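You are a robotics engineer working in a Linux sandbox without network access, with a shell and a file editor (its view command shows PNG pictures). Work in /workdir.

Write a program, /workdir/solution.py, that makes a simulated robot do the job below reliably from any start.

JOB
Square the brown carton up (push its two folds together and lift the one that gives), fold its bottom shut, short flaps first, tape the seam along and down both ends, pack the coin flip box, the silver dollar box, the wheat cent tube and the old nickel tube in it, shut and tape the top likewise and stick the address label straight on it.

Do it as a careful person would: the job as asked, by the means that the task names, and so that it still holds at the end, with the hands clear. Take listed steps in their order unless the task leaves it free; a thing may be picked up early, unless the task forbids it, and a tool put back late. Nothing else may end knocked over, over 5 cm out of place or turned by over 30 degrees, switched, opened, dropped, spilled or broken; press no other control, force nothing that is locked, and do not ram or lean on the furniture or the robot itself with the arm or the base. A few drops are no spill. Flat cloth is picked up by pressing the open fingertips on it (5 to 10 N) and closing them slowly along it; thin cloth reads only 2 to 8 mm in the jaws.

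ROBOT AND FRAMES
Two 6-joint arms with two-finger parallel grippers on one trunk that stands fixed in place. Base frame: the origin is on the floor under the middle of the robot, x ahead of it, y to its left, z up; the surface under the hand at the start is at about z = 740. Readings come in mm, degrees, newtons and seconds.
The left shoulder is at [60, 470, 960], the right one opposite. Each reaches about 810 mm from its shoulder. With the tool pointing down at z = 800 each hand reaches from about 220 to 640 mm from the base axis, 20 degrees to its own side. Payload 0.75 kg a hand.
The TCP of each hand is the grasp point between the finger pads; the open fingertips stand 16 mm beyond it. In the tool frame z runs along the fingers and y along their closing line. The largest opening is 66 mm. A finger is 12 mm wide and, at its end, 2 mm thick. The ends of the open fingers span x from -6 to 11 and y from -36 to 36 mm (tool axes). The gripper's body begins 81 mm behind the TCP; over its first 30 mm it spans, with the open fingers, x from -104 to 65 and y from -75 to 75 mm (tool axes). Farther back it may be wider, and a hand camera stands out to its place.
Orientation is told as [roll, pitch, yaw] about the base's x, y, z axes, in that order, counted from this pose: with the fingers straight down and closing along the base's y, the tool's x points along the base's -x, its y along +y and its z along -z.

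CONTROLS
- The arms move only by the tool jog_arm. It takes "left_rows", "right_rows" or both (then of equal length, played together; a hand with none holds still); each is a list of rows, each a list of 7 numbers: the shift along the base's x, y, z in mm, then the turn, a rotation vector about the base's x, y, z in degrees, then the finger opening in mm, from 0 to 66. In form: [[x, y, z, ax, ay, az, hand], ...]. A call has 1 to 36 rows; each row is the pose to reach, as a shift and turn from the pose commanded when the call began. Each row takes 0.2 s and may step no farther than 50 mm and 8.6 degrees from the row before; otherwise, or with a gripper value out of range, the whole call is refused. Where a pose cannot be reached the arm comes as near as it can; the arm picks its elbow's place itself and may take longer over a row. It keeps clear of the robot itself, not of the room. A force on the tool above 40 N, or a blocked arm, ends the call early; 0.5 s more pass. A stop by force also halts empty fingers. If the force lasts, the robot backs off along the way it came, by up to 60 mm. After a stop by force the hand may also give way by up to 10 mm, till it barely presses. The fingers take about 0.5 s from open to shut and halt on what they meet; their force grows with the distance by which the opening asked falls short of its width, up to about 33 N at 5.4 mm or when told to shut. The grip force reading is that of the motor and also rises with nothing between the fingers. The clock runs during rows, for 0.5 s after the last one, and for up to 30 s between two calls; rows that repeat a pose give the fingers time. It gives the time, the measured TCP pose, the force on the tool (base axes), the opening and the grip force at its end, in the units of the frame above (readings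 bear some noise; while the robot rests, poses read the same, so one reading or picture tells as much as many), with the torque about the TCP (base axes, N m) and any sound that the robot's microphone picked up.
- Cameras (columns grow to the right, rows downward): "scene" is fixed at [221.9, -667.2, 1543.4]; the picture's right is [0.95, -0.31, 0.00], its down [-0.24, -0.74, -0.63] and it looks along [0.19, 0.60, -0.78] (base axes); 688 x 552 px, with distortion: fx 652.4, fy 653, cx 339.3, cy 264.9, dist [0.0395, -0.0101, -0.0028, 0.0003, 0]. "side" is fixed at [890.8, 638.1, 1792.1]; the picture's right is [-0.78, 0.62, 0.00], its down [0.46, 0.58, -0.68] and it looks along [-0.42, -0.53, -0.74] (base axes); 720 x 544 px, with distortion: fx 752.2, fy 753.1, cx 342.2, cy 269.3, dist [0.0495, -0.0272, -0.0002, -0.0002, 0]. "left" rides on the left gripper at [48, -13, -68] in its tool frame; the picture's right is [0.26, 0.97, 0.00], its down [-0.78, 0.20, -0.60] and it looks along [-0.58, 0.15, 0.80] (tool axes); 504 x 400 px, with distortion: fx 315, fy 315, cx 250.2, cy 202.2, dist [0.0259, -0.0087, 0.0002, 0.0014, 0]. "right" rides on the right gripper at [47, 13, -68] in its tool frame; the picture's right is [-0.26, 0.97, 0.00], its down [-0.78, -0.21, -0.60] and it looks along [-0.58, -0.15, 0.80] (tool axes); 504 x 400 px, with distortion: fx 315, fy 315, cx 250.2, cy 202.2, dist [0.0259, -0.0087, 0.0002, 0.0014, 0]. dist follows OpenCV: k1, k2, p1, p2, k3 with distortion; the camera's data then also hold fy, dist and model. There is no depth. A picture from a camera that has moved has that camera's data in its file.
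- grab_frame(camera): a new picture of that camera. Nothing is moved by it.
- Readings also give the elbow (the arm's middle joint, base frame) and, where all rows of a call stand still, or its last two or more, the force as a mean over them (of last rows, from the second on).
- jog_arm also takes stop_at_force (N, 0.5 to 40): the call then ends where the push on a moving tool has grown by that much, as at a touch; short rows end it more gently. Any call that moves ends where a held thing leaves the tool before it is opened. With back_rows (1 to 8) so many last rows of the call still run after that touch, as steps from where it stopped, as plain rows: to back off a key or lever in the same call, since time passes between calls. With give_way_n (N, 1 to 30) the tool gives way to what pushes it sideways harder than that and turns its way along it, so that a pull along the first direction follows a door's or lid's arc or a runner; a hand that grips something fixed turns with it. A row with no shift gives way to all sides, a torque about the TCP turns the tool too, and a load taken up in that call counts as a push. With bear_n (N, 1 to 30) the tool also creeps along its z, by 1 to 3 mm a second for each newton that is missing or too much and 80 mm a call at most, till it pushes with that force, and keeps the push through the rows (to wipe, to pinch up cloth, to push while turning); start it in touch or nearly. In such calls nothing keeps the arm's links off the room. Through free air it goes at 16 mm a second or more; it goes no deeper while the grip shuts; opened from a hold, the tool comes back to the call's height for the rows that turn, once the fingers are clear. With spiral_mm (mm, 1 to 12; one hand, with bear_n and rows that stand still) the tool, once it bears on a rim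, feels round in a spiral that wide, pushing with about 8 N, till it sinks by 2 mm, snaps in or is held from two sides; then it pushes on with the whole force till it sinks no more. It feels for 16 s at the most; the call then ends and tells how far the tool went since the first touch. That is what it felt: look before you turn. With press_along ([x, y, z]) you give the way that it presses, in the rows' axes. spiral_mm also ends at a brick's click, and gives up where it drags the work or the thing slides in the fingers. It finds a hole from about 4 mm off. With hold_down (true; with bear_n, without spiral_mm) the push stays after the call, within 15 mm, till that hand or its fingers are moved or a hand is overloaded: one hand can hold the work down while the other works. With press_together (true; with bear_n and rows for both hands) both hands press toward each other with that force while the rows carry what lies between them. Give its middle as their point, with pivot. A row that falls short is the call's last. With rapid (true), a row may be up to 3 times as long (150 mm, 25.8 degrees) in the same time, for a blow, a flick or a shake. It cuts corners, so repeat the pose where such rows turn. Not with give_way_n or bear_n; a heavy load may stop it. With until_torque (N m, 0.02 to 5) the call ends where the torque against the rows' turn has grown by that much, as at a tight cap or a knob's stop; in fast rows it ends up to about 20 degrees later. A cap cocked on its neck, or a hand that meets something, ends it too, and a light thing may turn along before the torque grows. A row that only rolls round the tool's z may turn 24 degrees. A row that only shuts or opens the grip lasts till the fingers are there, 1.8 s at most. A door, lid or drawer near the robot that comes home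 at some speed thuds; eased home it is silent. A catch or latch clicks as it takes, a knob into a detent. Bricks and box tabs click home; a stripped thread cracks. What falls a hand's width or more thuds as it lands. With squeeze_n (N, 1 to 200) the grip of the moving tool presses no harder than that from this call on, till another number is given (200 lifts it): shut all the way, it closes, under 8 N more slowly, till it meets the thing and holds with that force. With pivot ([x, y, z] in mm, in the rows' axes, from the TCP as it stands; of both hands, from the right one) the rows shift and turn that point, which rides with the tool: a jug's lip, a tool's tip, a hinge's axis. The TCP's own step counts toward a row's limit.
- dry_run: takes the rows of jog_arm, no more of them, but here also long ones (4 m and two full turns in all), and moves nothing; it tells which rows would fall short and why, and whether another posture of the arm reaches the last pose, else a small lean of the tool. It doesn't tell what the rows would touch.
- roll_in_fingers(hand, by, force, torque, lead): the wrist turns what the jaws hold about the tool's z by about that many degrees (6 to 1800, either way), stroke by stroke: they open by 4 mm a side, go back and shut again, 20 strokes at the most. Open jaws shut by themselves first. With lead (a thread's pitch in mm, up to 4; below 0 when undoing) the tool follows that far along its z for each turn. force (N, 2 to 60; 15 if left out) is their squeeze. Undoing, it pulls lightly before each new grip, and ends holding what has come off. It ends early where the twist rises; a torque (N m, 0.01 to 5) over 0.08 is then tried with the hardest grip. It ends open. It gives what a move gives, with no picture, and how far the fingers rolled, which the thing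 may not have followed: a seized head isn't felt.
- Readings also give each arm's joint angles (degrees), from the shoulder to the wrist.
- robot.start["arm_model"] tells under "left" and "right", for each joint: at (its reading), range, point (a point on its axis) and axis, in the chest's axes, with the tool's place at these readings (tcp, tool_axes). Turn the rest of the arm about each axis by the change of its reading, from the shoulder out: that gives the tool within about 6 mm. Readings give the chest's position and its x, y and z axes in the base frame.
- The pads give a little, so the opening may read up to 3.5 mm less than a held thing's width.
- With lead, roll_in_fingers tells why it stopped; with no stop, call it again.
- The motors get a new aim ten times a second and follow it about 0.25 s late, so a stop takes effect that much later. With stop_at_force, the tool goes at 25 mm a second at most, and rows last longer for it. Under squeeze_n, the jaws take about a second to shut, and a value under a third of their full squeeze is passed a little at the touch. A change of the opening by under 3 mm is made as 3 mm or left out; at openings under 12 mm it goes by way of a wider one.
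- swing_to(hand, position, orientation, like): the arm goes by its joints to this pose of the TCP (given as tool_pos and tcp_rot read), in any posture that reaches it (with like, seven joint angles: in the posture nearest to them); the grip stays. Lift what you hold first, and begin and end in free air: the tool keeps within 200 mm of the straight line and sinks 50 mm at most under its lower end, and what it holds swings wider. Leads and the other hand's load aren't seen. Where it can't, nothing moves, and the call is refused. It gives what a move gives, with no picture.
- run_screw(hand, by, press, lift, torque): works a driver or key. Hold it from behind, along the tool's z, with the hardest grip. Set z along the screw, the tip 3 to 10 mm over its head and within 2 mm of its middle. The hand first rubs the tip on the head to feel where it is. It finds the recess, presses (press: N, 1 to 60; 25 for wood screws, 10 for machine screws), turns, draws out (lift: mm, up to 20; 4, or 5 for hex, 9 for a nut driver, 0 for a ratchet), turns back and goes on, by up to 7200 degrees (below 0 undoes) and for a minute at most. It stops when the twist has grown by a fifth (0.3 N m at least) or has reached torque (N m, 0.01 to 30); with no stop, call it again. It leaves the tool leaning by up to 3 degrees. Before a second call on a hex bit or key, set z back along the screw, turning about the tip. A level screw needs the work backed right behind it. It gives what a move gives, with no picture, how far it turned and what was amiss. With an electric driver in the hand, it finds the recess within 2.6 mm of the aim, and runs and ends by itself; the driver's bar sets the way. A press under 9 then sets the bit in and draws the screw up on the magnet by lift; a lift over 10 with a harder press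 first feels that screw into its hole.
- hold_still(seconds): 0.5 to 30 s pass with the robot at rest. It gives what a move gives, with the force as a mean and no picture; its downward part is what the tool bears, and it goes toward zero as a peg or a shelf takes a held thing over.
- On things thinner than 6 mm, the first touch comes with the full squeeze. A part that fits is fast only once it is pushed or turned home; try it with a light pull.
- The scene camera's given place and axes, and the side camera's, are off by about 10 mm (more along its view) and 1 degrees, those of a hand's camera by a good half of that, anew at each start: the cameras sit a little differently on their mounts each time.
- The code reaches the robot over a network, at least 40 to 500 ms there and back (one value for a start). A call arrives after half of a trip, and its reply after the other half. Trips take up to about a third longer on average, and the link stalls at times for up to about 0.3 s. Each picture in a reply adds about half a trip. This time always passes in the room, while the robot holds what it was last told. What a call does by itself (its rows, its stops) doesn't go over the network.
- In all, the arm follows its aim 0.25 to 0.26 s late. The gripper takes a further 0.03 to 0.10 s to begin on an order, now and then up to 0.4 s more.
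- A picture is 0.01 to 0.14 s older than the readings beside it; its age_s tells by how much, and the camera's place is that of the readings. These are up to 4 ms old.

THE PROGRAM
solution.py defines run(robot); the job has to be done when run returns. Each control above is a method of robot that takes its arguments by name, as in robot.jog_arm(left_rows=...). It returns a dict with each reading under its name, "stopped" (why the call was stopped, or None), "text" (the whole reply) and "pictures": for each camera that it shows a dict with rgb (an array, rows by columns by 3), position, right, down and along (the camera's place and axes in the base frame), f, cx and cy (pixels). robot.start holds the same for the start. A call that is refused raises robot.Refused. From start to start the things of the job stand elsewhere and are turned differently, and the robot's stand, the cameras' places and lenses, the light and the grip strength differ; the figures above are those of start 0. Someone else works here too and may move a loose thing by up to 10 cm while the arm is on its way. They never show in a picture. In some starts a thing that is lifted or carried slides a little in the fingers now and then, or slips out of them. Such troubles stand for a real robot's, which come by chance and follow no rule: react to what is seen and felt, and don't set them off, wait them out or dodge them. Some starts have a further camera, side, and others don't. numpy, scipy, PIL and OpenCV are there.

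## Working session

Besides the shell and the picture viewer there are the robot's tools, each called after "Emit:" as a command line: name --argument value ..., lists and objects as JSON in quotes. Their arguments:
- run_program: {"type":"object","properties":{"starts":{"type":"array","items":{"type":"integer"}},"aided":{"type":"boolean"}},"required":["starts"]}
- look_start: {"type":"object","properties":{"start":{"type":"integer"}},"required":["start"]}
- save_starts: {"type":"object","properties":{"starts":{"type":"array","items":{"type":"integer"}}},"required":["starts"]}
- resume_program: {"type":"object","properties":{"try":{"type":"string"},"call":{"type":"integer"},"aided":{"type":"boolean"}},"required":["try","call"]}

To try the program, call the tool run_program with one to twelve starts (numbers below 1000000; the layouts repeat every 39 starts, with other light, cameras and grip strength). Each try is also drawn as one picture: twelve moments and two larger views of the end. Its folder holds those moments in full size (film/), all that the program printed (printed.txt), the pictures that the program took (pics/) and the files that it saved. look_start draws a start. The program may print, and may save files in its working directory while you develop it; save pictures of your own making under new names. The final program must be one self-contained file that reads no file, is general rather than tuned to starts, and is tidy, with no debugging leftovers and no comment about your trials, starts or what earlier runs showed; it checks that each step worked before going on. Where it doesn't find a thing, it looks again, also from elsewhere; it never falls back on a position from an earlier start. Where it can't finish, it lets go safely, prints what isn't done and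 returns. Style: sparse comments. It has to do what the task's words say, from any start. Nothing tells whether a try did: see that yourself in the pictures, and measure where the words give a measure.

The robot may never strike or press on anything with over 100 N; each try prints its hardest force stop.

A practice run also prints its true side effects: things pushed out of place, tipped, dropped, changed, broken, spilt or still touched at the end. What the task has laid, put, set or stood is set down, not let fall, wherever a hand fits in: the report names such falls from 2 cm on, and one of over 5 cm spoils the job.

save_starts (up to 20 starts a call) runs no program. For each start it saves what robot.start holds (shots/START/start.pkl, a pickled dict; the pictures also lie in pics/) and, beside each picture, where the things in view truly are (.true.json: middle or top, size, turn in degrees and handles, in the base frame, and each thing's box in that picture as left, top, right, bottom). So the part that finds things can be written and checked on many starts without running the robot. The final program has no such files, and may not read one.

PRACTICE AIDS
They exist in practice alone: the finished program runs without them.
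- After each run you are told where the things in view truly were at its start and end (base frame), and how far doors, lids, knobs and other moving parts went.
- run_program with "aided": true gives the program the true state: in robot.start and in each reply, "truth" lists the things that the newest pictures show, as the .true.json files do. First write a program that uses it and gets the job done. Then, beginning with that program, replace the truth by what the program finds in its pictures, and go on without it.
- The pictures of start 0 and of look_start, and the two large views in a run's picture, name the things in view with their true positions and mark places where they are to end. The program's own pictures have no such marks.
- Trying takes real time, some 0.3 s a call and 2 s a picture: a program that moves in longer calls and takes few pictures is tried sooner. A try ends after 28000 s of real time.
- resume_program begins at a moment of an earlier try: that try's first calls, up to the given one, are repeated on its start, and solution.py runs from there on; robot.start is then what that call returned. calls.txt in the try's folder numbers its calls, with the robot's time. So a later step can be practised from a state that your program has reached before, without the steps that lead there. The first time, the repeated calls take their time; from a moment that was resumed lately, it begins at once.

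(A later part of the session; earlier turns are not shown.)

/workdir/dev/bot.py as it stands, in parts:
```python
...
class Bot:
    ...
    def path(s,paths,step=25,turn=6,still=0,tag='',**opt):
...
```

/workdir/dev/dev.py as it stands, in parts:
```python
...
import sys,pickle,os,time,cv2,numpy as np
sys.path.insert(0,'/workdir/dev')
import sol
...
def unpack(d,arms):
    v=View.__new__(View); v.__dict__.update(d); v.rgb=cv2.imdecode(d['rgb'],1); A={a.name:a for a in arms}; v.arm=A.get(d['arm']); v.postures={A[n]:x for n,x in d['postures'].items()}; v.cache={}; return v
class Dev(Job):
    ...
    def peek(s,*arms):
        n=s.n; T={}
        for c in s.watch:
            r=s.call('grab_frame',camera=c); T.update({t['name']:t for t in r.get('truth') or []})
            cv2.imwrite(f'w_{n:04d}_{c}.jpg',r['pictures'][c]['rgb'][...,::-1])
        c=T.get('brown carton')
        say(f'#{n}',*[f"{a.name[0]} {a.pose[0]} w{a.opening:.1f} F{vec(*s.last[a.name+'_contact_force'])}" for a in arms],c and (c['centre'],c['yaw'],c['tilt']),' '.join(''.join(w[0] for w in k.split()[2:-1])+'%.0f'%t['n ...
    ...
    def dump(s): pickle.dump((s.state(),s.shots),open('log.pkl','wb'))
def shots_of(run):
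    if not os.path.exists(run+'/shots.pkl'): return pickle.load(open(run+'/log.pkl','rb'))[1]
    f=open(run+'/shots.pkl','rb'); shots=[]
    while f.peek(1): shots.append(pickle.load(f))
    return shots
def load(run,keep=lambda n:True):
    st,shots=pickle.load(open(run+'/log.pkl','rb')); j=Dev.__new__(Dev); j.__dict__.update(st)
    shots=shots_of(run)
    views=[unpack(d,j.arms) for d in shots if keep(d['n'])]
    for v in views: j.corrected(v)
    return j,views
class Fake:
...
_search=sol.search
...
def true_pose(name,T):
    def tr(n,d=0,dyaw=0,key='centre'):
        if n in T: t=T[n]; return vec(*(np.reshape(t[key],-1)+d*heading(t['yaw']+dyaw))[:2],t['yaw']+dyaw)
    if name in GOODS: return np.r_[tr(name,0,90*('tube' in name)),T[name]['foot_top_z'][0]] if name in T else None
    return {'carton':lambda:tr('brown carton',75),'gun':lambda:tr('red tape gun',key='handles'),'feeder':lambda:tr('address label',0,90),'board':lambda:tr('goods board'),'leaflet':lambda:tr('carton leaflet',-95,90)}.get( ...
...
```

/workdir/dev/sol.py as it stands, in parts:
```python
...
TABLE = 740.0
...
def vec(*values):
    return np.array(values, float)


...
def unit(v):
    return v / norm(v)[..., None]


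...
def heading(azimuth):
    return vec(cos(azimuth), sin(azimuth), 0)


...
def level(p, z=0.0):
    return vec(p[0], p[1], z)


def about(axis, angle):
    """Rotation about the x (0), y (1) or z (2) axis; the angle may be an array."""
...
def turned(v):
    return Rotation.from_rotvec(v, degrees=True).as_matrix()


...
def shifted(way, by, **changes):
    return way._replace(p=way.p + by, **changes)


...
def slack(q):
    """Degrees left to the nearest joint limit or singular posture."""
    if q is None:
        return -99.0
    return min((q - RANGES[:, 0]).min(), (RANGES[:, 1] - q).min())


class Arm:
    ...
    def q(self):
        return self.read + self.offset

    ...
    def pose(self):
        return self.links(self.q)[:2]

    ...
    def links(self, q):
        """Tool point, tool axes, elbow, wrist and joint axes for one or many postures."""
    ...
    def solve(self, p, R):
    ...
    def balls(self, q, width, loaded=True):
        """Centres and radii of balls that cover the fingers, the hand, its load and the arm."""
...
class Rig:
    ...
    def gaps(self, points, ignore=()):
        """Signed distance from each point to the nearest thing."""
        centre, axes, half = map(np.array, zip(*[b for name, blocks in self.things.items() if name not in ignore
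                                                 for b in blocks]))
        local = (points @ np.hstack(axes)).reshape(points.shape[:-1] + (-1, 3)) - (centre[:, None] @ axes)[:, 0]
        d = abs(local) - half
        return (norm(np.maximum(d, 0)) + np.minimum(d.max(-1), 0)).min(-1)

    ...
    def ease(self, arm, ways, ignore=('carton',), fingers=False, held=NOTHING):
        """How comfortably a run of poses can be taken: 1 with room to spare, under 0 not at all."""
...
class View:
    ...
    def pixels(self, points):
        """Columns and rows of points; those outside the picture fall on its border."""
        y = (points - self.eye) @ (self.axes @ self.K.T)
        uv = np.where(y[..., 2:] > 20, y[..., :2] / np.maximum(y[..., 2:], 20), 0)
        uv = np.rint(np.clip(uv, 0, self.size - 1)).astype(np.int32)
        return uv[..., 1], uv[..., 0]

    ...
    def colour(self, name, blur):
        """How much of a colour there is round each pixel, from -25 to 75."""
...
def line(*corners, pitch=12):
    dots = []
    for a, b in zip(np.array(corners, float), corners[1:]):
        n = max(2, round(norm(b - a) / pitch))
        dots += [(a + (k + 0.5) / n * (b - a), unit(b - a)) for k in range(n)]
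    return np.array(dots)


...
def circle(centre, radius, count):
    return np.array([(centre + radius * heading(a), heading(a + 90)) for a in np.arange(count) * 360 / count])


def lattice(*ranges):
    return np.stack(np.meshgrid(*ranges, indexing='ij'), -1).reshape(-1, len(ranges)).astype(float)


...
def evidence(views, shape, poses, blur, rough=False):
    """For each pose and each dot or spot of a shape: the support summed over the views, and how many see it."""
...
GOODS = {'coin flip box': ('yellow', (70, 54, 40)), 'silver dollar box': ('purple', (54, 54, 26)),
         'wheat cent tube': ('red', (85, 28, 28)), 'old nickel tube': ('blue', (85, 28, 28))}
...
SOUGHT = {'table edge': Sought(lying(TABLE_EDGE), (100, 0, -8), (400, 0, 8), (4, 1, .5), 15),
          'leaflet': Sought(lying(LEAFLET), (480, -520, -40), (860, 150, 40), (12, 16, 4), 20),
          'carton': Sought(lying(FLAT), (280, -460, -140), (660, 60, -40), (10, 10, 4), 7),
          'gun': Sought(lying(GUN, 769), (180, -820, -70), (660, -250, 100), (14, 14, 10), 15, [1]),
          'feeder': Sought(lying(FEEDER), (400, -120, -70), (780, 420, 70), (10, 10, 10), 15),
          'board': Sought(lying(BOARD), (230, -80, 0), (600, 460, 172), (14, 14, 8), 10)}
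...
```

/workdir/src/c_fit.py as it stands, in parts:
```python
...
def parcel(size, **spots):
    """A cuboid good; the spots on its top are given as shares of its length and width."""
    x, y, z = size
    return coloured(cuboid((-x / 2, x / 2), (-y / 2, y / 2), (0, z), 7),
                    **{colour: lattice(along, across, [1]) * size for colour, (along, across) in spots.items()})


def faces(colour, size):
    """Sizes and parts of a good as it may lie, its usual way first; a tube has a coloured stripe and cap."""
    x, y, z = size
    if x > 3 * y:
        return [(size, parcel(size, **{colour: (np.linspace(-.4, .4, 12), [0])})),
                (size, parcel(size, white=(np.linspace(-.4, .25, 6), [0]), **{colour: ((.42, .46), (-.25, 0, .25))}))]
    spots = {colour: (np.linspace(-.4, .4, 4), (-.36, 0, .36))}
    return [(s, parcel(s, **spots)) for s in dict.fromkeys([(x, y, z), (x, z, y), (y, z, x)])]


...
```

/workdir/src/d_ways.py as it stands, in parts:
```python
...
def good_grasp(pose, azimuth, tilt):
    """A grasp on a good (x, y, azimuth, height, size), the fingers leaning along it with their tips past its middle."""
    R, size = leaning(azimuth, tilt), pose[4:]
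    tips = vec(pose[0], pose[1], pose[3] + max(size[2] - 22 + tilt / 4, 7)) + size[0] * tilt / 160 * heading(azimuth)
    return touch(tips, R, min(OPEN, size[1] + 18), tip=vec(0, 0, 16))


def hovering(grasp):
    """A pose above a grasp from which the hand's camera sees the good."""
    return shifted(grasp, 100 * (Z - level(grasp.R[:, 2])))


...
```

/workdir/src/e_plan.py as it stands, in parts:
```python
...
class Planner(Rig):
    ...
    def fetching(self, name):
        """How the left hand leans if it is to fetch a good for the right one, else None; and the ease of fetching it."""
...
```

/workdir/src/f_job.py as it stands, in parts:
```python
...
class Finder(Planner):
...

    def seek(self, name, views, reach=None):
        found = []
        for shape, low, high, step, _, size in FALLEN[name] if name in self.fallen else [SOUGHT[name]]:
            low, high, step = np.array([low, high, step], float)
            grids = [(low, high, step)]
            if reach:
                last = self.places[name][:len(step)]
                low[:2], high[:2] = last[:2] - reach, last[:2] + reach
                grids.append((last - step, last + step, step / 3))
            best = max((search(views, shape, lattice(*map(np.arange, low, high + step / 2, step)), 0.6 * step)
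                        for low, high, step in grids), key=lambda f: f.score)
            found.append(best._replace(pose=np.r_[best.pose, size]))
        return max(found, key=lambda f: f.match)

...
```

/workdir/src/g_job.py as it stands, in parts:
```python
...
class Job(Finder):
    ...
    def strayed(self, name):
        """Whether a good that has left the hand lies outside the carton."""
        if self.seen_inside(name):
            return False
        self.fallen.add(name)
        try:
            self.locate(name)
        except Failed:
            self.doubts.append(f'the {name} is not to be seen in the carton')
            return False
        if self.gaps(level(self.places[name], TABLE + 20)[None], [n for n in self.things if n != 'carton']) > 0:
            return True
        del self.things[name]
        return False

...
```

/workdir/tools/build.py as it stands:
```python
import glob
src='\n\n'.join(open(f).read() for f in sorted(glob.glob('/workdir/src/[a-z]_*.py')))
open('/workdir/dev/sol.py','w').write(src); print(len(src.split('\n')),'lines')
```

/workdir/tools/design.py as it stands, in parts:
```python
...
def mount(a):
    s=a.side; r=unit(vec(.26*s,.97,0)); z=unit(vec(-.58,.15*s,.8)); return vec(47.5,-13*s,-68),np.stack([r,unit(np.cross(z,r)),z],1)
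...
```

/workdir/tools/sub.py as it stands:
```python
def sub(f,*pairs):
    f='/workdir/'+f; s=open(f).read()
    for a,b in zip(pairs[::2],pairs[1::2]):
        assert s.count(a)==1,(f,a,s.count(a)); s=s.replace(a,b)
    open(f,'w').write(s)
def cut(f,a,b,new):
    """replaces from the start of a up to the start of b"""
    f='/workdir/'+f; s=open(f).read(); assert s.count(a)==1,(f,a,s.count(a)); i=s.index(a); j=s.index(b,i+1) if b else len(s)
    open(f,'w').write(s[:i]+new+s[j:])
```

View /workdir/v/a.jpg

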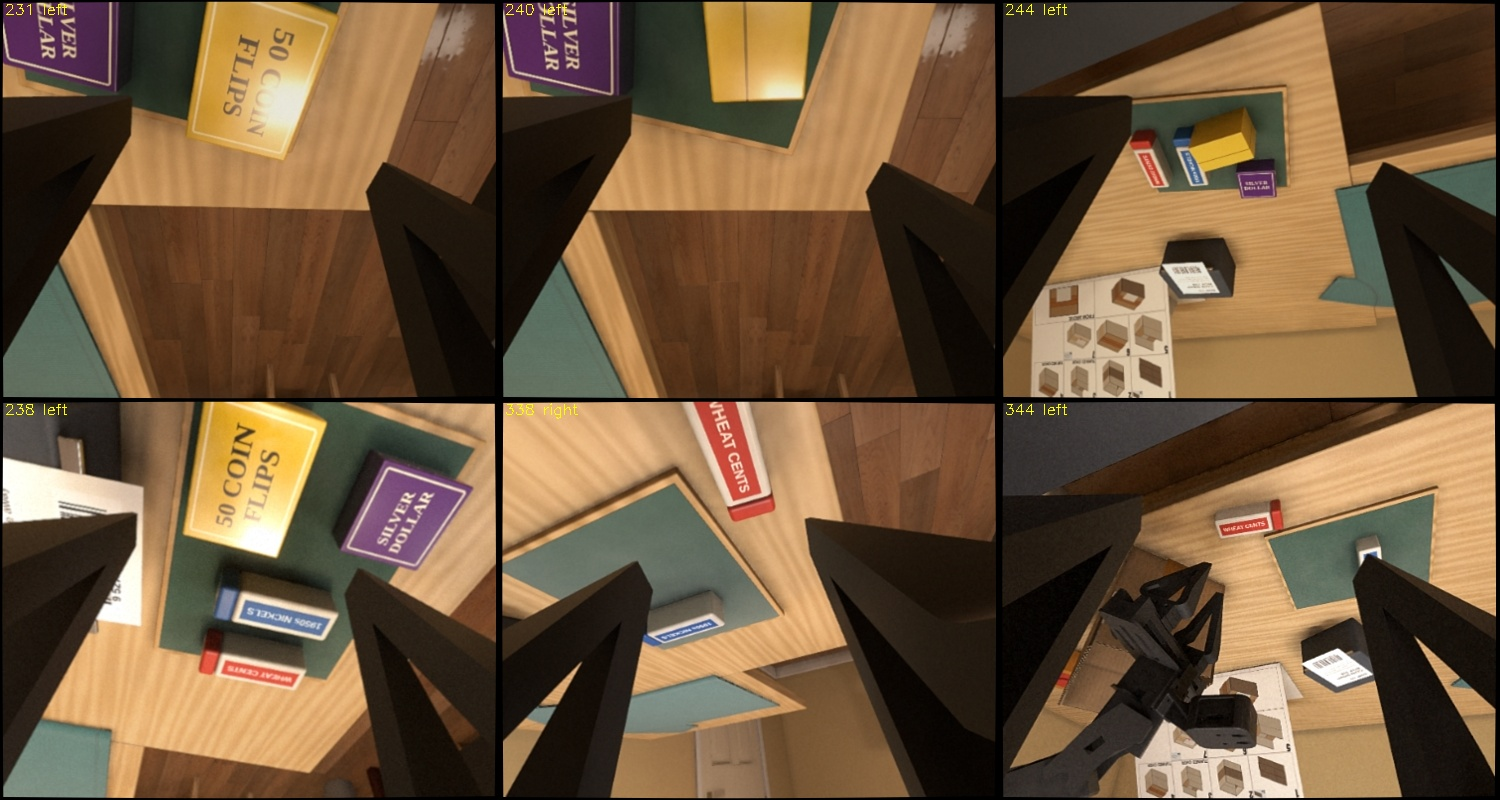

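```bash
cd /workdir && cat > /tmp/t3.py <<'E'
import sys,os; sys.path.insert(0,'/workdir/dev'); os.chdir('/tmp')
from dev import *
import glob
out=[]
for d in sorted(glob.glob('/workdir/runs/11[013]_start*')):
    if not os.path.exists(d+'/st_0.pkl'): continue
    st=pickle.load(open(d+'/st_0.pkl','rb'))
    f=open(d+'/shots.pkl','rb'); S=[]
    while f.peek(1):
        s=pickle.load(f)
        if s['n']>st['n']: break
        S.append(s)
    for name in('left','right'):
        V=[unpack(s,st['arms']) for s in S if s['name']==name]
        fix=st['fixes'][name]; v=V[0]
        mx=np.max([x.rgb.max(2) for x in V],0)
        eye=v.mount[0]+fix[6:9]; ax=turned(fix[9:])@v.mount[1]
        out.append(dict(run=d[-12:],name=name,mx=mx,eye=eye,ax=ax,K=v.K,op=[x.postures[x.arm][1] for x in V],m0=v.mount))
pickle.dump(out,open('/tmp/fing.pkl','wb'))
ims=[]
for o in out[-12:]:
    im=cv2.cvtColor(o['mx'],cv2.COLOR_GRAY2BGR)
    for s in(-1,1):
        for x in(-6,6):
            for y in (33,35):
                p=(vec(x,s*y,16)-o['eye'])@o['ax']@o['K'].T; cv2.circle(im,tuple(np.round(p[:2]/p[2]).astype(int).tolist()),2,(0,0,255),-1)
    cv2.putText(im,o['run']+o['name'],(4,64),0,.5,(255,0,0),1); ims.append(cv2.resize(im,(504,400))[50:230])
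cv2.imwrite('/workdir/v/a.jpg',np.vstack([np.hstack(ims[i:i+3]) for i in range(0,12,3)]))
for o in out: print(o['run'],o['name'][0],o['eye'],o['m0'][0],end=' | ' if o['name']=='left' else '\n')
E
python3 /tmp/t3.py
```

```text
111_start138 l [ 43.1  -8.3 -62.3] [ 47.3 -13.3 -67. ] | 111_start138 r [ 41.6  14.6 -70.3] [ 47.8  12.1 -68.4]
111_start140 l [ 52.8  -9.6 -70.9] [ 47.9 -13.  -67.2] | 111_start140 r [ 48.6  17.2 -77.1] [ 47.5  12.8 -68.4]
111_start141 l [ 47.5  -4.1 -57.3] [ 48.2 -12.8 -67.3] | 111_start141 r [ 45.2   8.  -61.4] [ 46.9  12.6 -68.4]
111_start142 l [ 48.8  -9.1 -61.6] [ 47.9 -12.7 -67. ] | 111_start142 r [ 43.1  16.  -67.6] [ 47.1  12.7 -68.5]
111_start143 l [ 51.4 -11.6 -68.7] [ 47.5 -12.4 -66.9] | 111_start143 r [ 44.5   8.8 -64.8] [ 47.5  11.8 -67.8]
111_start144 l [ 44.5 -18.8 -63.2] [ 47.4 -12.6 -67.1] | 111_start144 r [ 41.7  12.8 -57.9] [ 47.5  12.  -68.1]
111_start145 l [ 52.2 -11.4 -61.3] [ 47.3 -12.3 -67.1] | 111_start145 r [ 48.   10.5 -69.7] [ 47.7  11.5 -68.2]
111_start146 l [ 41.8 -14.4 -60.6] [ 47.2 -13.  -67.2] | 111_start146 r [ 49.9   6.5 -62.2] [ 47.7  11.9 -68.4]
111_start147 l [ 33.1  -6.5 -47.8] [ 48.  -12.3 -66.7] | 111_start147 r [ 49.8   9.1 -74.4] [ 46.9  12.3 -68.6]
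113_start148 l [ 44.7  -9.9 -66. ] [ 47.2 -12.7 -67.2] | 113_start148 r [ 42.5  15.6 -72.4] [ 47.6  11.8 -68.4]
113_start149 l [ 57.4 -16.3 -72.9] [ 47.9 -12.8 -67.2] | 113_start149 r [ 46.3  10.2 -70.5] [ 47.7  12.9 -68.6]
113_start150 l [ 49.5 -11.8 -65.9] [ 47.  -13.3 -66.8] | 113_start150 r [ 54.8  13.  -81.3] [ 48.   12.  -68.3]
113_start151 l [ 42.7  -9.9 -57.5] [ 47.5 -12.9 -66.9] | 113_start151 r [ 50.1   9.9 -69.5] [ 47.7  11.6 -68.3]
113_start152 l [ 38.6 -12.3 -56.8] [ 47.8 -12.3 -67.2] | 113_start152 r [ 48.2  14.7 -78. ] [ 46.6  12.5 -68.2]
113_start153 l [ 41.8 -12.7 -67.5] [ 47.6 -13.  -67.4] | 113_start153 r [ 40.6  16.5 -60.6] [ 48.   12.7 -68.4]
113_start154 l [ 46.4 -10.1 -68.6] [ 47.8 -13.  -67.4] | 113_start154 r [ 51.9  16.2 -66.1] [ 47.8  12.5 -68.4]
113_start157 l [ 34.7 -15.2 -60.8] [ 47.3 -13.2 -67.1] | 113_start157 r [ 46.6   8.  -71. ] [ 48.1  12.6 -68.6]
113_start161 l [ 46.  -11.1 -67.1] [ 47.2 -12.7 -67. ] | 113_start161 r [ 46.8  14.2 -64.4] [ 47.6  11.9 -68.1]
```

View /workdir/v/a.jpg

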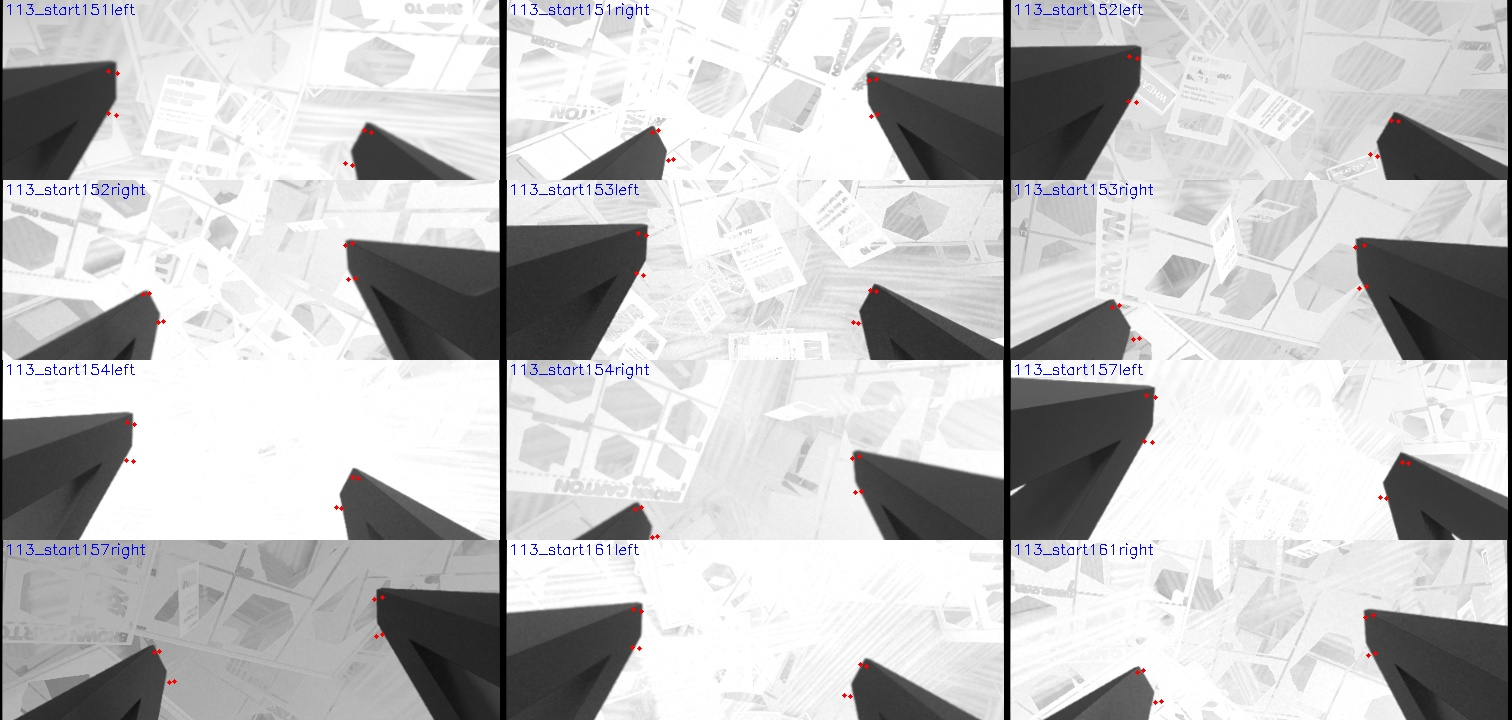

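```bash
cd /workdir && cat > /tmp/t4.py <<'E'
import sys,os; sys.path.insert(0,'/workdir/dev'); os.chdir('/tmp')
from dev import *
import glob
def rests(d):
    f=open(d+'/rests.pkl','rb'); R=[]
    while f.peek(1): R.append(pickle.load(f))
    return R
for d,a,b in (('113_start152',229,239),('113_start161',236,242),('113_start161',257,264)):
    for r in rests('/workdir/runs/'+d):
        if a<=r['n']<=b: print(d,r['n'],r['arm'],r['err'],r['goal'])
# own-camera fits against fused ones
rows=[]
for d in sorted(glob.glob('/workdir/runs/11[13]_start*')):
    st=pickle.load(open(d+'/log.pkl','rb'))[0]
    cs=[c for c in st['cases'] if c[0]=='thing' and c[1] in GOODS and len(c[2])<=3 and c[3].match>14 and c[4] is not None] if 'cases' in st else []
    want={n for c in cs for n in c[2]}
    j,V=load(d,lambda n:n in want); V={v.n:v for v in V}
    for c in cs:
        vs=[V[n] for n in c[2]]; v=vs[0]; f=c[3]; tr=c[4]
        if not v.arm: continue
        R=v.arm.links(v.postures[v.arm][0]+j.fixes[v.name][:6])[1]; y=unit(level(R[:,1])); x=np.cross(y,Z)
        shape=SOUGHT[c[1]].shape
        p=f.pose[:4].copy(); p[3]=tr[3]
        own=sol._search([v],shape,p+lattice(range(-8,9,4),range(-8,9,4),[0],[0]),vec(3,3,3,0),keep=2)
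        e1=level(f.pose[:3]-tr[:3]); e2=level(own.pose[:3]-tr[:3])
        print(d[-3:],c[2][0],v.name[0],c[1][:5],len(vs),'fused m%.0f lat %.1f alo %.1f dz %.1f | own m%.0f lat %.1f alo %.1f | diff %.1f'%(f.match,e1@y,e1@x,f.pose[3]-tr[3],own.match,e2@y,e2@x,(e1-e2)@y))
E
python3 /tmp/t4.py 2>&1 | cut -c1-120
```

```text
113_start152 229 left [ 0.9 -0.1 -0.4] [-12.6  -6.  133.9   0.   52.1 -90.5]
113_start152 230 left [-0.1  0.  -0.8] [-12.6  -6.  133.9   0.   52.1 -90.5]
113_start152 234 left [21.  -4.4 15. ] [-12.5  11.2 139.3   0.   29.6 -89.8]
113_start152 235 left [-13.4   4.   -8.5] [-12.5  11.2 139.3   0.   29.6 -89.8]
113_start152 236 left [-5.1  2.3 -3.7] [-12.5  11.2 139.3   0.   29.6 -89.8]
113_start152 237 left [-1.  -0.1 -0.6] [-12.5  11.2 139.3   0.   29.6 -89.8]
113_start152 238 left [-0.8 -0.3 -0.2] [-12.5  11.2 139.3   0.   29.6 -89.8]
113_start152 239 left [-0.4 -3.1 -1.5] [-12.5  -6.2 133.8   0.   52.4 -89.8]
113_start161 236 left [ 0.   1.8 -2.2] [ -41.    42.5   58.8    0.    78.7 -133.1]
113_start161 237 left [-0.4  2.2 -2.7] [ -41.    42.5   58.8    0.    78.7 -133.1]
113_start161 241 left [ 1.6 -3.3 28.1] [ -41.    50.    64.6    0.    65.4 -132.9]
113_start161 242 left [-0.2  0.   0.1] [ -41.2   47.4   63.8    0.    67.8 -137.4]
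113_start161 257 left [-0.1  0.7 -1.9] [ -41.    42.5   58.7    0.    78.8 -132.9]
113_start161 261 left [ -7.5 -11.1   7.4] [ -41.1   50.    64.6    0.    65.5 -133. ]
113_start161 262 left [ -7.2 -11.1   6.4] [ -41.1   50.    64.6    0.    65.5 -133. ]
113_start161 263 left [ -7.9 -11.    4.8] [ -41.1   50.    64.6    0.    65.5 -133. ]
113_start161 264 left [ -7.8 -10.7   4.6] [ -41.1   50.    64.6    0.    65.5 -133. ]
Traceback (most recent call last):
  File "/tmp/t4.py", line 24, in <module>
    own=sol._search([v],shape,p+lattice(range(-8,9,4),range(-8,9,4),[0],[0]),vec(3,3,3,0),keep=2)
        ^^^^^^^^^^^
AttributeError: module 'sol' has no attribute '_search'. Did you mean: 'search'?
```

```bash
cd /workdir && sed -i 's/sol._search/search/' /tmp/t4.py && python3 /tmp/t4.py 2>&1 | tail -n +17 > /tmp/t4.out; wc -l /tmp/t4.out; awk '{d=$NF; if(d<0)d=-d; if(d>2.2) print}' /tmp/t4.out | cut -c1-110; python3 - <<'E'
import re,numpy as np
R=np.array([[float(x) for x in re.findall(r'(?:lat|alo|dz|diff) (-?[\d.]+)',l)] for l in open('/tmp/t4.out')])
print('fused lat,alo,dz own lat,alo diff  rms',np.sqrt((R**2).mean(0)).round(1),'max',abs(R).max(0))
E
grep "^152\|^161" /tmp/t4.out | head -8
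```

```text
136 /tmp/t4.out
113_start161 264 left [ -7.8 -10.7   4.6] [ -41.1   50.    64.6    0.    65.5 -133. ]
138 281 l wheat 3 fused m33 lat -4.6 alo 5.2 dz -1.3 | own m36 lat 1.1 alo 4.5 | diff -5.8
138 295 r wheat 3 fused m29 lat -3.3 alo -1.1 dz -2.7 | own m30 lat -9.2 alo 3.1 | diff 5.9
140 269 l wheat 3 fused m28 lat 6.2 alo -7.7 dz -4.1 | own m39 lat 0.3 alo -9.3 | diff 5.9
140 283 r wheat 3 fused m31 lat 5.7 alo -4.1 dz -1.0 | own m34 lat -0.7 alo -3.2 | diff 6.4
141 264 r wheat 3 fused m23 lat 0.6 alo -1.0 dz -0.2 | own m34 lat -5.8 alo 5.8 | diff 6.4
142 289 l wheat 3 fused m32 lat -3.3 alo 5.4 dz -1.9 | own m36 lat 2.4 alo 4.9 | diff -5.7
143 302 l wheat 3 fused m29 lat -2.8 alo 5.5 dz -1.4 | own m36 lat 3.1 alo -8.5 | diff -5.9
143 316 r wheat 3 fused m19 lat -10.1 alo 0.9 dz 0.4 | own m22 lat -7.6 alo 6.3 | diff -2.5
146 231 l old n 3 fused m35 lat -1.7 alo 9.2 dz -0.8 | own m27 lat 4.9 alo 16.9 | diff -6.6
146 263 l wheat 3 fused m33 lat -1.5 alo 8.1 dz -0.6 | own m41 lat 5.0 alo 7.3 | diff -6.6
146 325 l silve 3 fused m35 lat -9.1 alo -0.5 dz -1.7 | own m31 lat -11.5 alo 2.9 | diff 2.4
147 279 l wheat 3 fused m39 lat 3.2 alo -1.2 dz -1.0 | own m25 lat -2.4 alo -10.1 | diff 5.6
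147 293 r wheat 3 fused m31 lat 2.6 alo -0.2 dz 0.2 | own m37 lat -3.6 alo 0.6 | diff 6.1
148 288 l wheat 3 fused m37 lat -2.4 alo 0.2 dz -4.5 | own m37 lat 2.8 alo -2.6 | diff -5.2
150 301 l wheat 3 fused m25 lat 3.9 alo 0.7 dz -1.2 | own m28 lat 7.5 alo 0.3 | diff -3.6
151 319 l wheat 3 fused m26 lat 2.9 alo 3.1 dz -4.6 | own m24 lat 7.2 alo 17.7 | diff -4.3
152 240 l coin  3 fused m20 lat 12.8 alo 4.8 dz -3.9 | own m20 lat 22.3 alo 8.8 | diff -9.5
154 426 l old n 3 fused m34 lat -1.8 alo 1.6 dz 1.3 | own m39 lat 4.2 alo -9.6 | diff -6.0
161 324 l wheat 3 fused m37 lat -0.8 alo -5.3 dz -1.5 | own m32 lat 5.0 alo -5.5 | diff -5.8
152 231 l coin  3 fused m44 lat 6.5 alo 0.3 dz -0.2 | own m28 lat 6.3 alo 0.7 | diff 0.1
152 240 l coin  3 fused m20 lat 12.8 alo 4.8 dz -3.9 | own m20 lat 22.3 alo 8.8 | diff -9.5
152 261 l coin  3 fused m21 lat 12.4 alo 3.9 dz 8.9 | own m21 lat 13.8 alo 9.3 | diff -1.4
152 282 l coin  3 fused m23 lat 12.5 alo 3.5 dz 9.8 | own m22 lat 12.5 alo 8.9 | diff 0.0
152 288 l coin  3 fused m21 lat 12.5 alo 4.5 dz 8.9 | own m24 lat 12.5 alo 9.1 | diff 0.0
152 306 l coin  3 fused m23 lat 12.8 alo 3.9 dz 10.2 | own m23 lat 12.0 alo 9.2 | diff 0.8
152 312 l coin  3 fused m23 lat 12.4 alo 3.1 dz 10.6 | own m23 lat 12.0 alo 8.1 | diff 0.4
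152 330 l coin  3 fused m22 lat 12.7 alo 1.7 dz 12.5 | own m21 lat 11.6 alo 7.8 | diff 1.1Traceback (most recent call last):
  File "<stdin>", line 2, in <module>
ValueError: setting an array element with a sequence. The requested array has an inhomogeneous shape after 1 dimensions. The detected shape was (136,) + inhomogeneous part.
```

```bash
cd /workdir && cat > /tmp/t5.py <<'E'
import sys,os; sys.path.insert(0,'/workdir/dev'); os.chdir('/tmp')
from dev import *
import glob
d='/workdir/runs/113_start153'
j,V=load(d,lambda n:336<n<350)
name='wheat cent tube'; shape=SOUGHT[name].shape
tr=[true_pose(name,{t['name']:t for t in v.truth}) for v in V]; tr=[t for t in tr if t is not None][0]; print(tr)
ims=[]
for v in V:
    s,n=evidence([v],shape,tr[None],1); k=len(shape(tr[None])[0][0].dots)
    print(v.n,v.name,'edges %.0f/%d'%(s[0,:k].sum(),n[0,:k].sum()),'spots %.0f/%d'%(s[0,k:].sum(),n[0,k:].sum()),v.wood)
    part,p,R=shape(tr[None])[0]; pts=p[0]+part.dots[:,0]@R[0].T; r,c=v.pixels(pts); im=v.rgb.copy()
    m=v.colour('red',1)>25; im2=im.copy(); im2[m]=(0,255,0)
    y,x=int(np.clip(r.mean(),80,im.shape[0]-80)),int(np.clip(c.mean(),80,im.shape[1]-80))
    a=cv2.resize(im[y-80:y+80,x-80:x+80],(320,320),interpolation=cv2.INTER_CUBIC)
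    for rr,cc in zip(r,c): cv2.circle(a,(int(2*(cc-x+80)),int(2*(rr-y+80))),1,(0,255,255),-1)
    ims.append(np.vstack([a,cv2.resize(im2[y-80:y+80,x-80:x+80],(320,320))]))
cv2.imwrite('/workdir/v/a.jpg',np.hstack(ims[:5])[...,::-1])
E
python3 /tmp/t5.py; grep -h "wheat" runs/11[13]_start*/out.txt | grep -o "\] m[0-9]*" | sort -t m -k2 -n | uniq -c | tr '\n' ' '; echo; grep -h "nickel" runs/11[13]_start*/out.txt | grep -o "\] m[0-9]*" | sort -t m -k2 -n | uniq -c | tr '\n' ' '
```

```text
[321.  67.  81. 740.]
338 right edges 403/35 spots 730/11 [163. 123.  83.]
339 scene edges -84/60 spots -300/12 [167. 125.  86.]
340 side edges 0/0 spots 0/0 [162. 119.  81.]
342 left edges 490/60 spots 436/12 [174. 132.  90.]
344 left edges 704/57 spots 424/12 [174. 132.  90.]
345 scene edges -62/60 spots -300/12 [167. 125.  86.]
346 side edges 0/0 spots 0/0 [162. 119.  81.]
      2 ] m9       3 ] m10       1 ] m11       1 ] m12       6 ] m16       3 ] m17       1 ] m19       1 ] m21       5 ] m23       3 ] m24       3 ] m25       7 ] m26       4 ] m27       4 ] m28       4 ] m29       2 ] m30       4 ] m31       2 ] m32       3 ] m33       1 ] m35       2 ] m37       1 ] m39       1 ] m41       1 ] m42       1 ] m51 
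      1 ] m25       1 ] m28       2 ] m30       2 ] m31       1 ] m32       2 ] m33       3 ] m34       4 ] m35       7 ] m36       4 ] m37       6 ] m38       5 ] m39       4 ] m40       3 ] m41       2 ] m42       1 ] m43       1 ] m44       1 ] m45 
```

View /workdir/v/a.jpg

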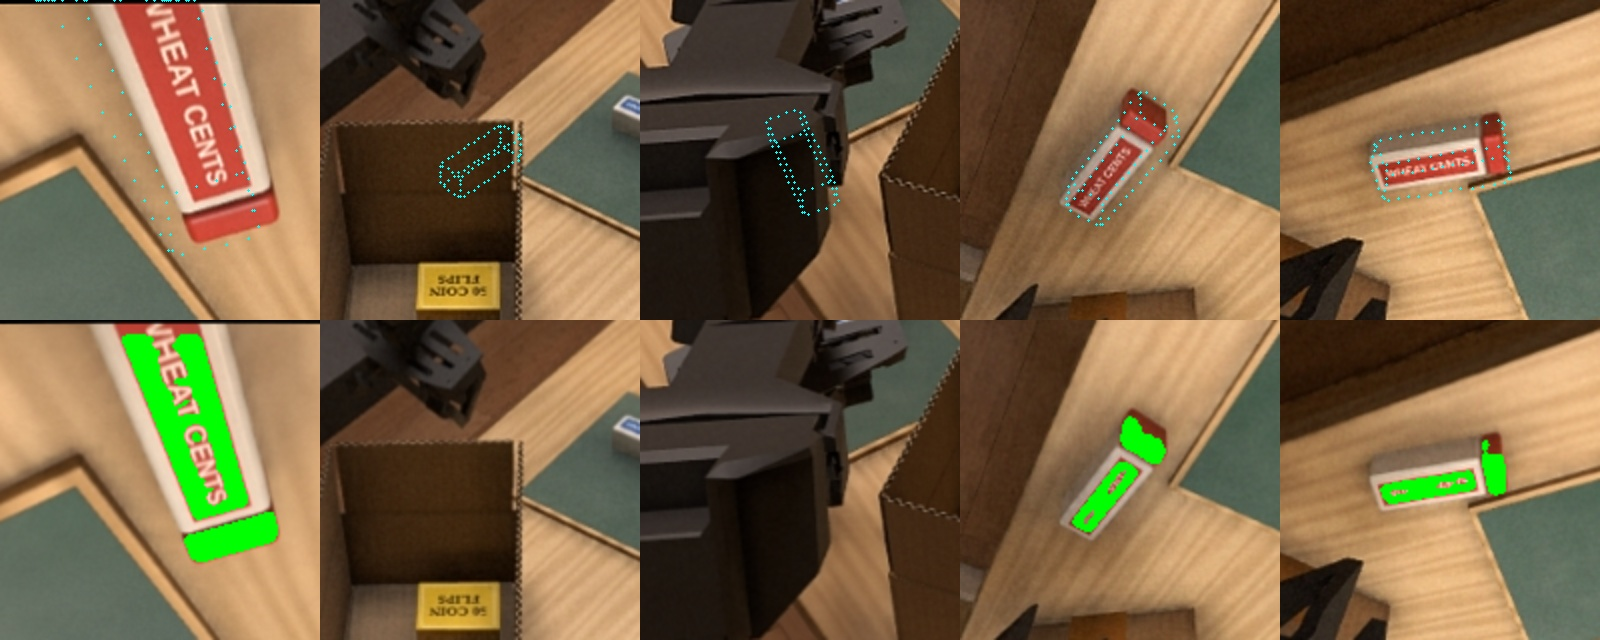

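```bash
cd /workdir && cat > /tmp/t6.py <<'E'
import sys,os; sys.path.insert(0,'/workdir/dev'); os.chdir('/tmp')
from dev import *
import glob
ims=[]
for d in ('111_start138','111_start140','111_start145'):
    d='/workdir/runs/'+d
    st=pickle.load(open(d+'/log.pkl','rb'))[0]
    for name in ('wheat cent tube','old nickel tube'):
        cs=[c for c in st['cases'] if c[0]=='thing' and c[1]==name and len(c[2])<=3 and c[3].match>14 and c[4] is not None][:2]
        j,V=load(d,lambda n:n in [c[2][0] for c in cs])
        for c,v in zip(cs,V):
            t=[t for t in v.truth if t['name']==name][0]; top=t['foot_top_z'][1]; p=c[3].pose
            g=lattice(np.arange(-30,30,.25),np.arange(-60,60,.25),[0])[:,[1,0,2]]@about(2,c[4][2]).T+level(p,top+p[3]-c[4][3])
            r,cc=v.pixels(g); im=np.ascontiguousarray(v.rgb[r,cc].reshape(240,480,3))
            for x in range(0,480,40): cv2.line(im,(x,0),(x,8),(0,255,255)); 
            for y in range(0,240,40): cv2.line(im,(0,y),(8,y),(0,255,255))
            cv2.rectangle(im,(240-170,120-56),(240+170,120+56),(0,255,255),1)
            ims.append(im); print(name,{k:t[k] for k in t if k in('size','foot_top_z')})
while len(ims)%3: ims.append(0*ims[0])
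cv2.imwrite('/workdir/v/a.jpg',np.vstack([np.hstack(ims[i:i+3]) for i in range(0,min(9,len(ims)),3)])[...,::-1])
E
python3 /tmp/t6.py | sort | uniq; grep -ho "grip [lr] 2[0-9.]*" runs/111_start*/out.txt | awk '{print int($3+.5)}' | sort | uniq -c | tr '\n' ' '
```

```text
old nickel tube {'size': [28.0, 85.0, 28.0], 'foot_top_z': [740.0, 768.0]}
old nickel tube {'size': [28.0, 85.0, 28.0], 'foot_top_z': [748.0, 776.0]}
wheat cent tube {'size': [28.0, 85.0, 28.0], 'foot_top_z': [740.0, 768.0]}
wheat cent tube {'size': [28.0, 85.0, 28.0], 'foot_top_z': [748.0, 776.0]}
     38 22       1 25      12 27      20 28 
```

View /workdir/v/a.jpg

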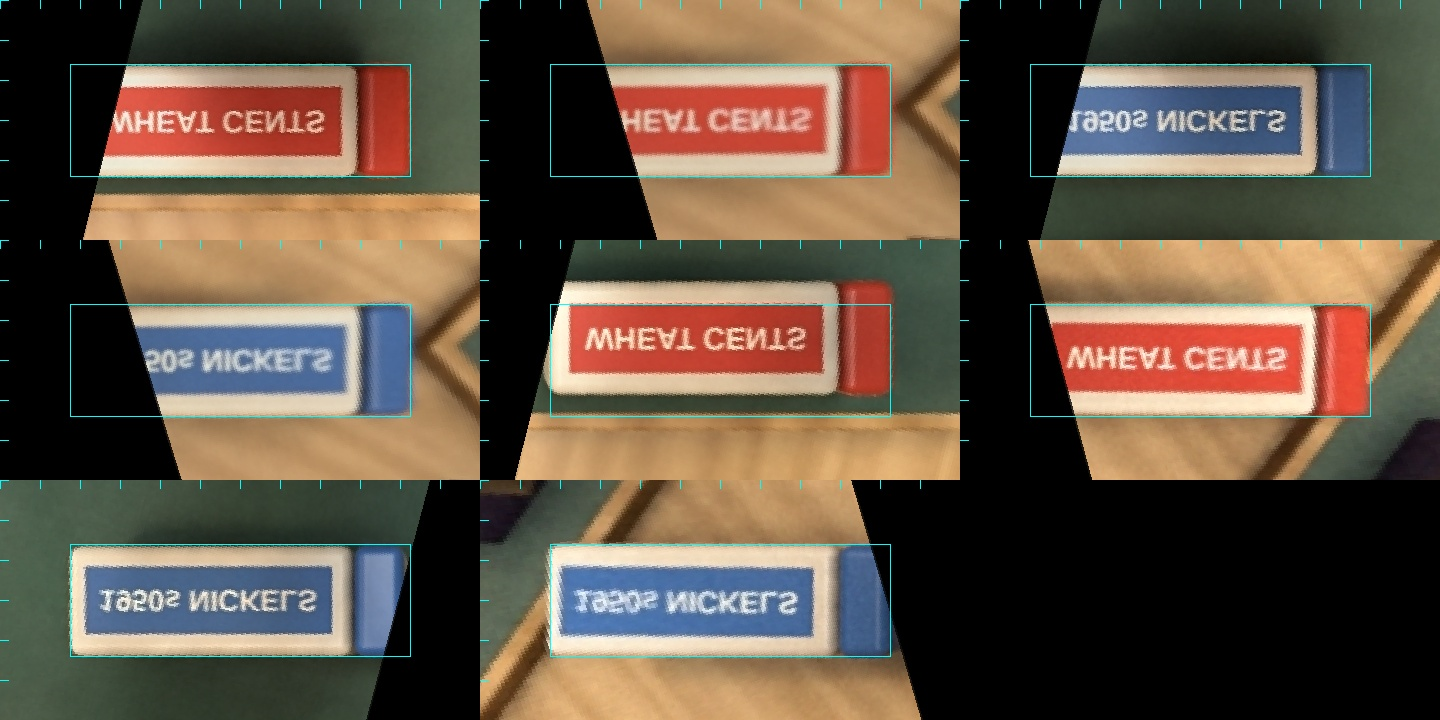

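```bash
cd /workdir && python3 - <<'E'
import sys; sys.path.insert(0,'tools')
from sub import *
sub('src/c_fit.py',"""        return [(size, parcel(size, **{colour: (np.linspace(-.4, .4, 12), [0])})),
""","""        tube = parcel(size, **{colour: (np.linspace(-.4, .4, 8), (-.2, .2))})
        stripe = [line((-.4 * x, s * y, z), (.4 * x, s * y, z), pitch=7) for s in (-.3, .3)]
        return [(size, tube._replace(dots=np.vstack([tube.dots] + stripe))),
""")
sub('src/f_job.py',"""    def seek(self, name, views, reach=None):
        found = []
""","""    def behind_carton(self, point, eye):
        return self.gaps(np.linspace(point, eye, 50), [name for name in self.things if name != 'carton']).min() < 0

    def seek(self, name, views, reach=None):
        found = []
        if reach and name in GOODS:
            views = [view for view in views if not self.behind_carton(level(self.places[name], TABLE + 25), view.eye)]
""")
sub('src/g_job.py',"""        if self.gaps(level(self.places[name], TABLE + 20)[None], [n for n in self.things if n != 'carton']) > 0:
""","""        if not self.behind_carton(*[level(self.places[name], TABLE + up) for up in (20, 200)]):
""")
E
python3 tools/build.py; cat > /tmp/t7.py <<'E'
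import sys,os; sys.path.insert(0,'/workdir/dev'); os.chdir('/tmp')
from dev import *
import glob
rows=[]
for d in sorted(glob.glob('/workdir/runs/11[13]_start*'))[int(sys.argv[1])::2]:
    st=pickle.load(open(d+'/log.pkl','rb'))[0]
    cs=[c for c in st['cases'] if c[0]=='thing' and 'tube' in c[1] and len(c[2])<=3 and c[4] is not None][:5]
    want={n for c in cs for n in c[2]}
    j,V=load(d,lambda n:n in want); V={v.n:v for v in V}
    s3=pickle.load(open(d+'/st_3.pkl','rb')) if os.path.exists(d+'/st_3.pkl') else st
    j.things=s3['things']; j.fallen=set()
    for c in cs:
        vs=[V[n] for n in c[2]]; v=vs[0]; f=c[3]; tr=c[4]
        if not v.arm: continue
        y=heading(tr[2]+90); x=heading(tr[2])
        j.places[c[1]]=np.r_[tr+vec(5,-5,3,0),85,28,28]
        new=j.seek(c[1],vs,130); own=j.seek(c[1],vs[:1],130)
        print(d[-3:],c[2][0],v.name[0],c[1][:5],len(vs),*['| m%.0f lat %.1f alo %.1f dz %.1f'%(g.match,level(g.pose[:3]-tr[:3])@y,level(g.pose[:3]-tr[:3])@x,g.pose[3]-tr[3]) for g in (f,new,own)],flush=True)
E
export OMP_NUM_THREADS=1 OPENBLAS_NUM_THREADS=1; (python3 /tmp/t7.py 0 > /tmp/t7a.out 2>&1 & python3 /tmp/t7.py 1 > /tmp/t7b.out 2>&1; wait); cat /tmp/t7[ab].out | sort > /tmp/t7.out; python3 - <<'E'
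import re,numpy as np
L=[l for l in open('/tmp/t7.out') if l.count('|')==3]
R=np.array([[float(x) for x in re.findall(r'(?:lat |alo |dz |m)(-?[\d.]+)',l)] for l in L])
print(len(R),'rms',np.sqrt((R**2).mean(0)).round(1),'\nmax',abs(R).max(0),'min m',R[:,::4].min(0))
for l,r in zip(L,R):
    if max(abs(r[1]-r[5]),abs(r[5]-r[9]))>2.5 or r[4]<20 or abs(r[7])>5: print(l,end='')
E
```

```text
2430 lines
62 rms [32.8  4.1  4.3  2.5 39.  12.   4.6  1.8 55.  10.5 26.5  3.6] 
max [ 44.   10.1  10.4   8.8  55.   79.6  19.2   6.7  61.   77.2 153.8   6.3] min m [ 9.  4. 13.]
140 269 l wheat 3 | m28 lat 6.3 alo -7.7 dz -4.1 | m45 lat 0.5 alo -9.5 dz -0.4 | m59 lat 0.7 alo -8.7 dz -2.6
142 333 l wheat 3 | m42 lat -1.7 alo -4.0 dz -0.9 | m4 lat -41.8 alo -19.2 dz -0.6 | m13 lat -77.2 alo 135.6 dz 5.0
143 316 r wheat 3 | m19 lat -10.1 alo 0.9 dz 0.4 | m32 lat -4.2 alo -1.3 dz -1.6 | m52 lat -4.0 alo 1.0 dz -2.8
148 364 l old n 3 | m44 lat 3.4 alo 2.3 dz -3.3 | m15 lat -79.6 alo -7.4 dz 6.7 | m13 lat -4.7 alo -153.8 dz 4.7
153 338 r wheat 3 | m9 lat 0.7 alo -6.1 dz 2.6 | m54 lat 6.6 alo -0.2 dz -3.2 | m54 lat 6.6 alo -0.2 dz -3.2
154 357 l wheat 3 | m31 lat 1.6 alo 5.0 dz -8.8 | m39 lat -2.0 alo 0.3 dz -0.1 | m60 lat -2.1 alo 0.6 dz -1.0
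```

```bash
cd /workdir && grep -c slipped runs/111_start142/out.txt runs/113_start148/out.txt; cat > /tmp/t8.py <<'E'
import sys,os; sys.path.insert(0,'/workdir/dev'); os.chdir('/tmp')
from dev import *
j=Dev.__new__(Dev); j.__dict__.update(pickle.load(open('/workdir/runs/113_start161/st_3.pkl','rb')))
name='coin flip box'; pose=j.places[name]; print(pose,j.places['feeder'],j.box.pose)
for arm in j.arms:
  for az in (pose[2],pose[2]+180):
    for tilt in ((0,12,24,36) if arm is j.left else (25,)):
        way=good_grasp(pose,az,tilt); q=arm.solve(way.p,way.R)
        if slack(q)<0: continue
        c,r=arm.balls(q[None],way.width)
        g={n:(j.gaps(c,[m for m in j.things if m!=n])-r)[0,:-5] for n in j.things if n!=name}
        print(arm.name,round(az),tilt,'ease %.2f'%j.ease(arm,[way,shifted(way,90*Z),hovering(way)],ignore=[name]),{n:(int(x.argmin()),round(x.min())) for n,x in g.items() if x.min()<15})
print(j.fetching(name))
E
python3 /tmp/t8.py; ls runs/113_start161/film; grep -n "truly\|feeder" runs/113_start161/out.txt | head -5 | cut -c1-200
```

```text
runs/111_start142/out.txt:2
runs/113_start148/out.txt:1
[468.5 115.2  92.1 747.6  70.   54.   40. ] [564.5 163.9   4.9] [ 432.6 -151.9  123.8   88.5   -0.2   -3.2    1.2   -2.9]
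left 92 0 ease 0.88 {'feeder': (2, -14)}
left 92 12 ease 0.39 {'feeder': (2, -14)}
left 92 24 ease -1.00 {'feeder': (2, -14)}
left 272 0 ease 0.88 {'feeder': (7, -14)}
left 272 12 ease 0.93 {'feeder': (7, -14)}
left 272 24 ease 0.79 {'feeder': (7, -15)}
left 272 36 ease 0.47 {'feeder': (7, -15)}
(0, np.float64(0.660194783622381))
00_0s.png
01_74s.png
02_228s.png
03_364s.png
04_628s.png
05_721s.png
06_885s.png
07_1036s.png
08_1195s.png
09_1335s.png
10_1569s.png
11_1658s.png
5:#48 feeder [564.5 163.9   4.9] m45 err [-5.5 -1.1 -0.1] 
```

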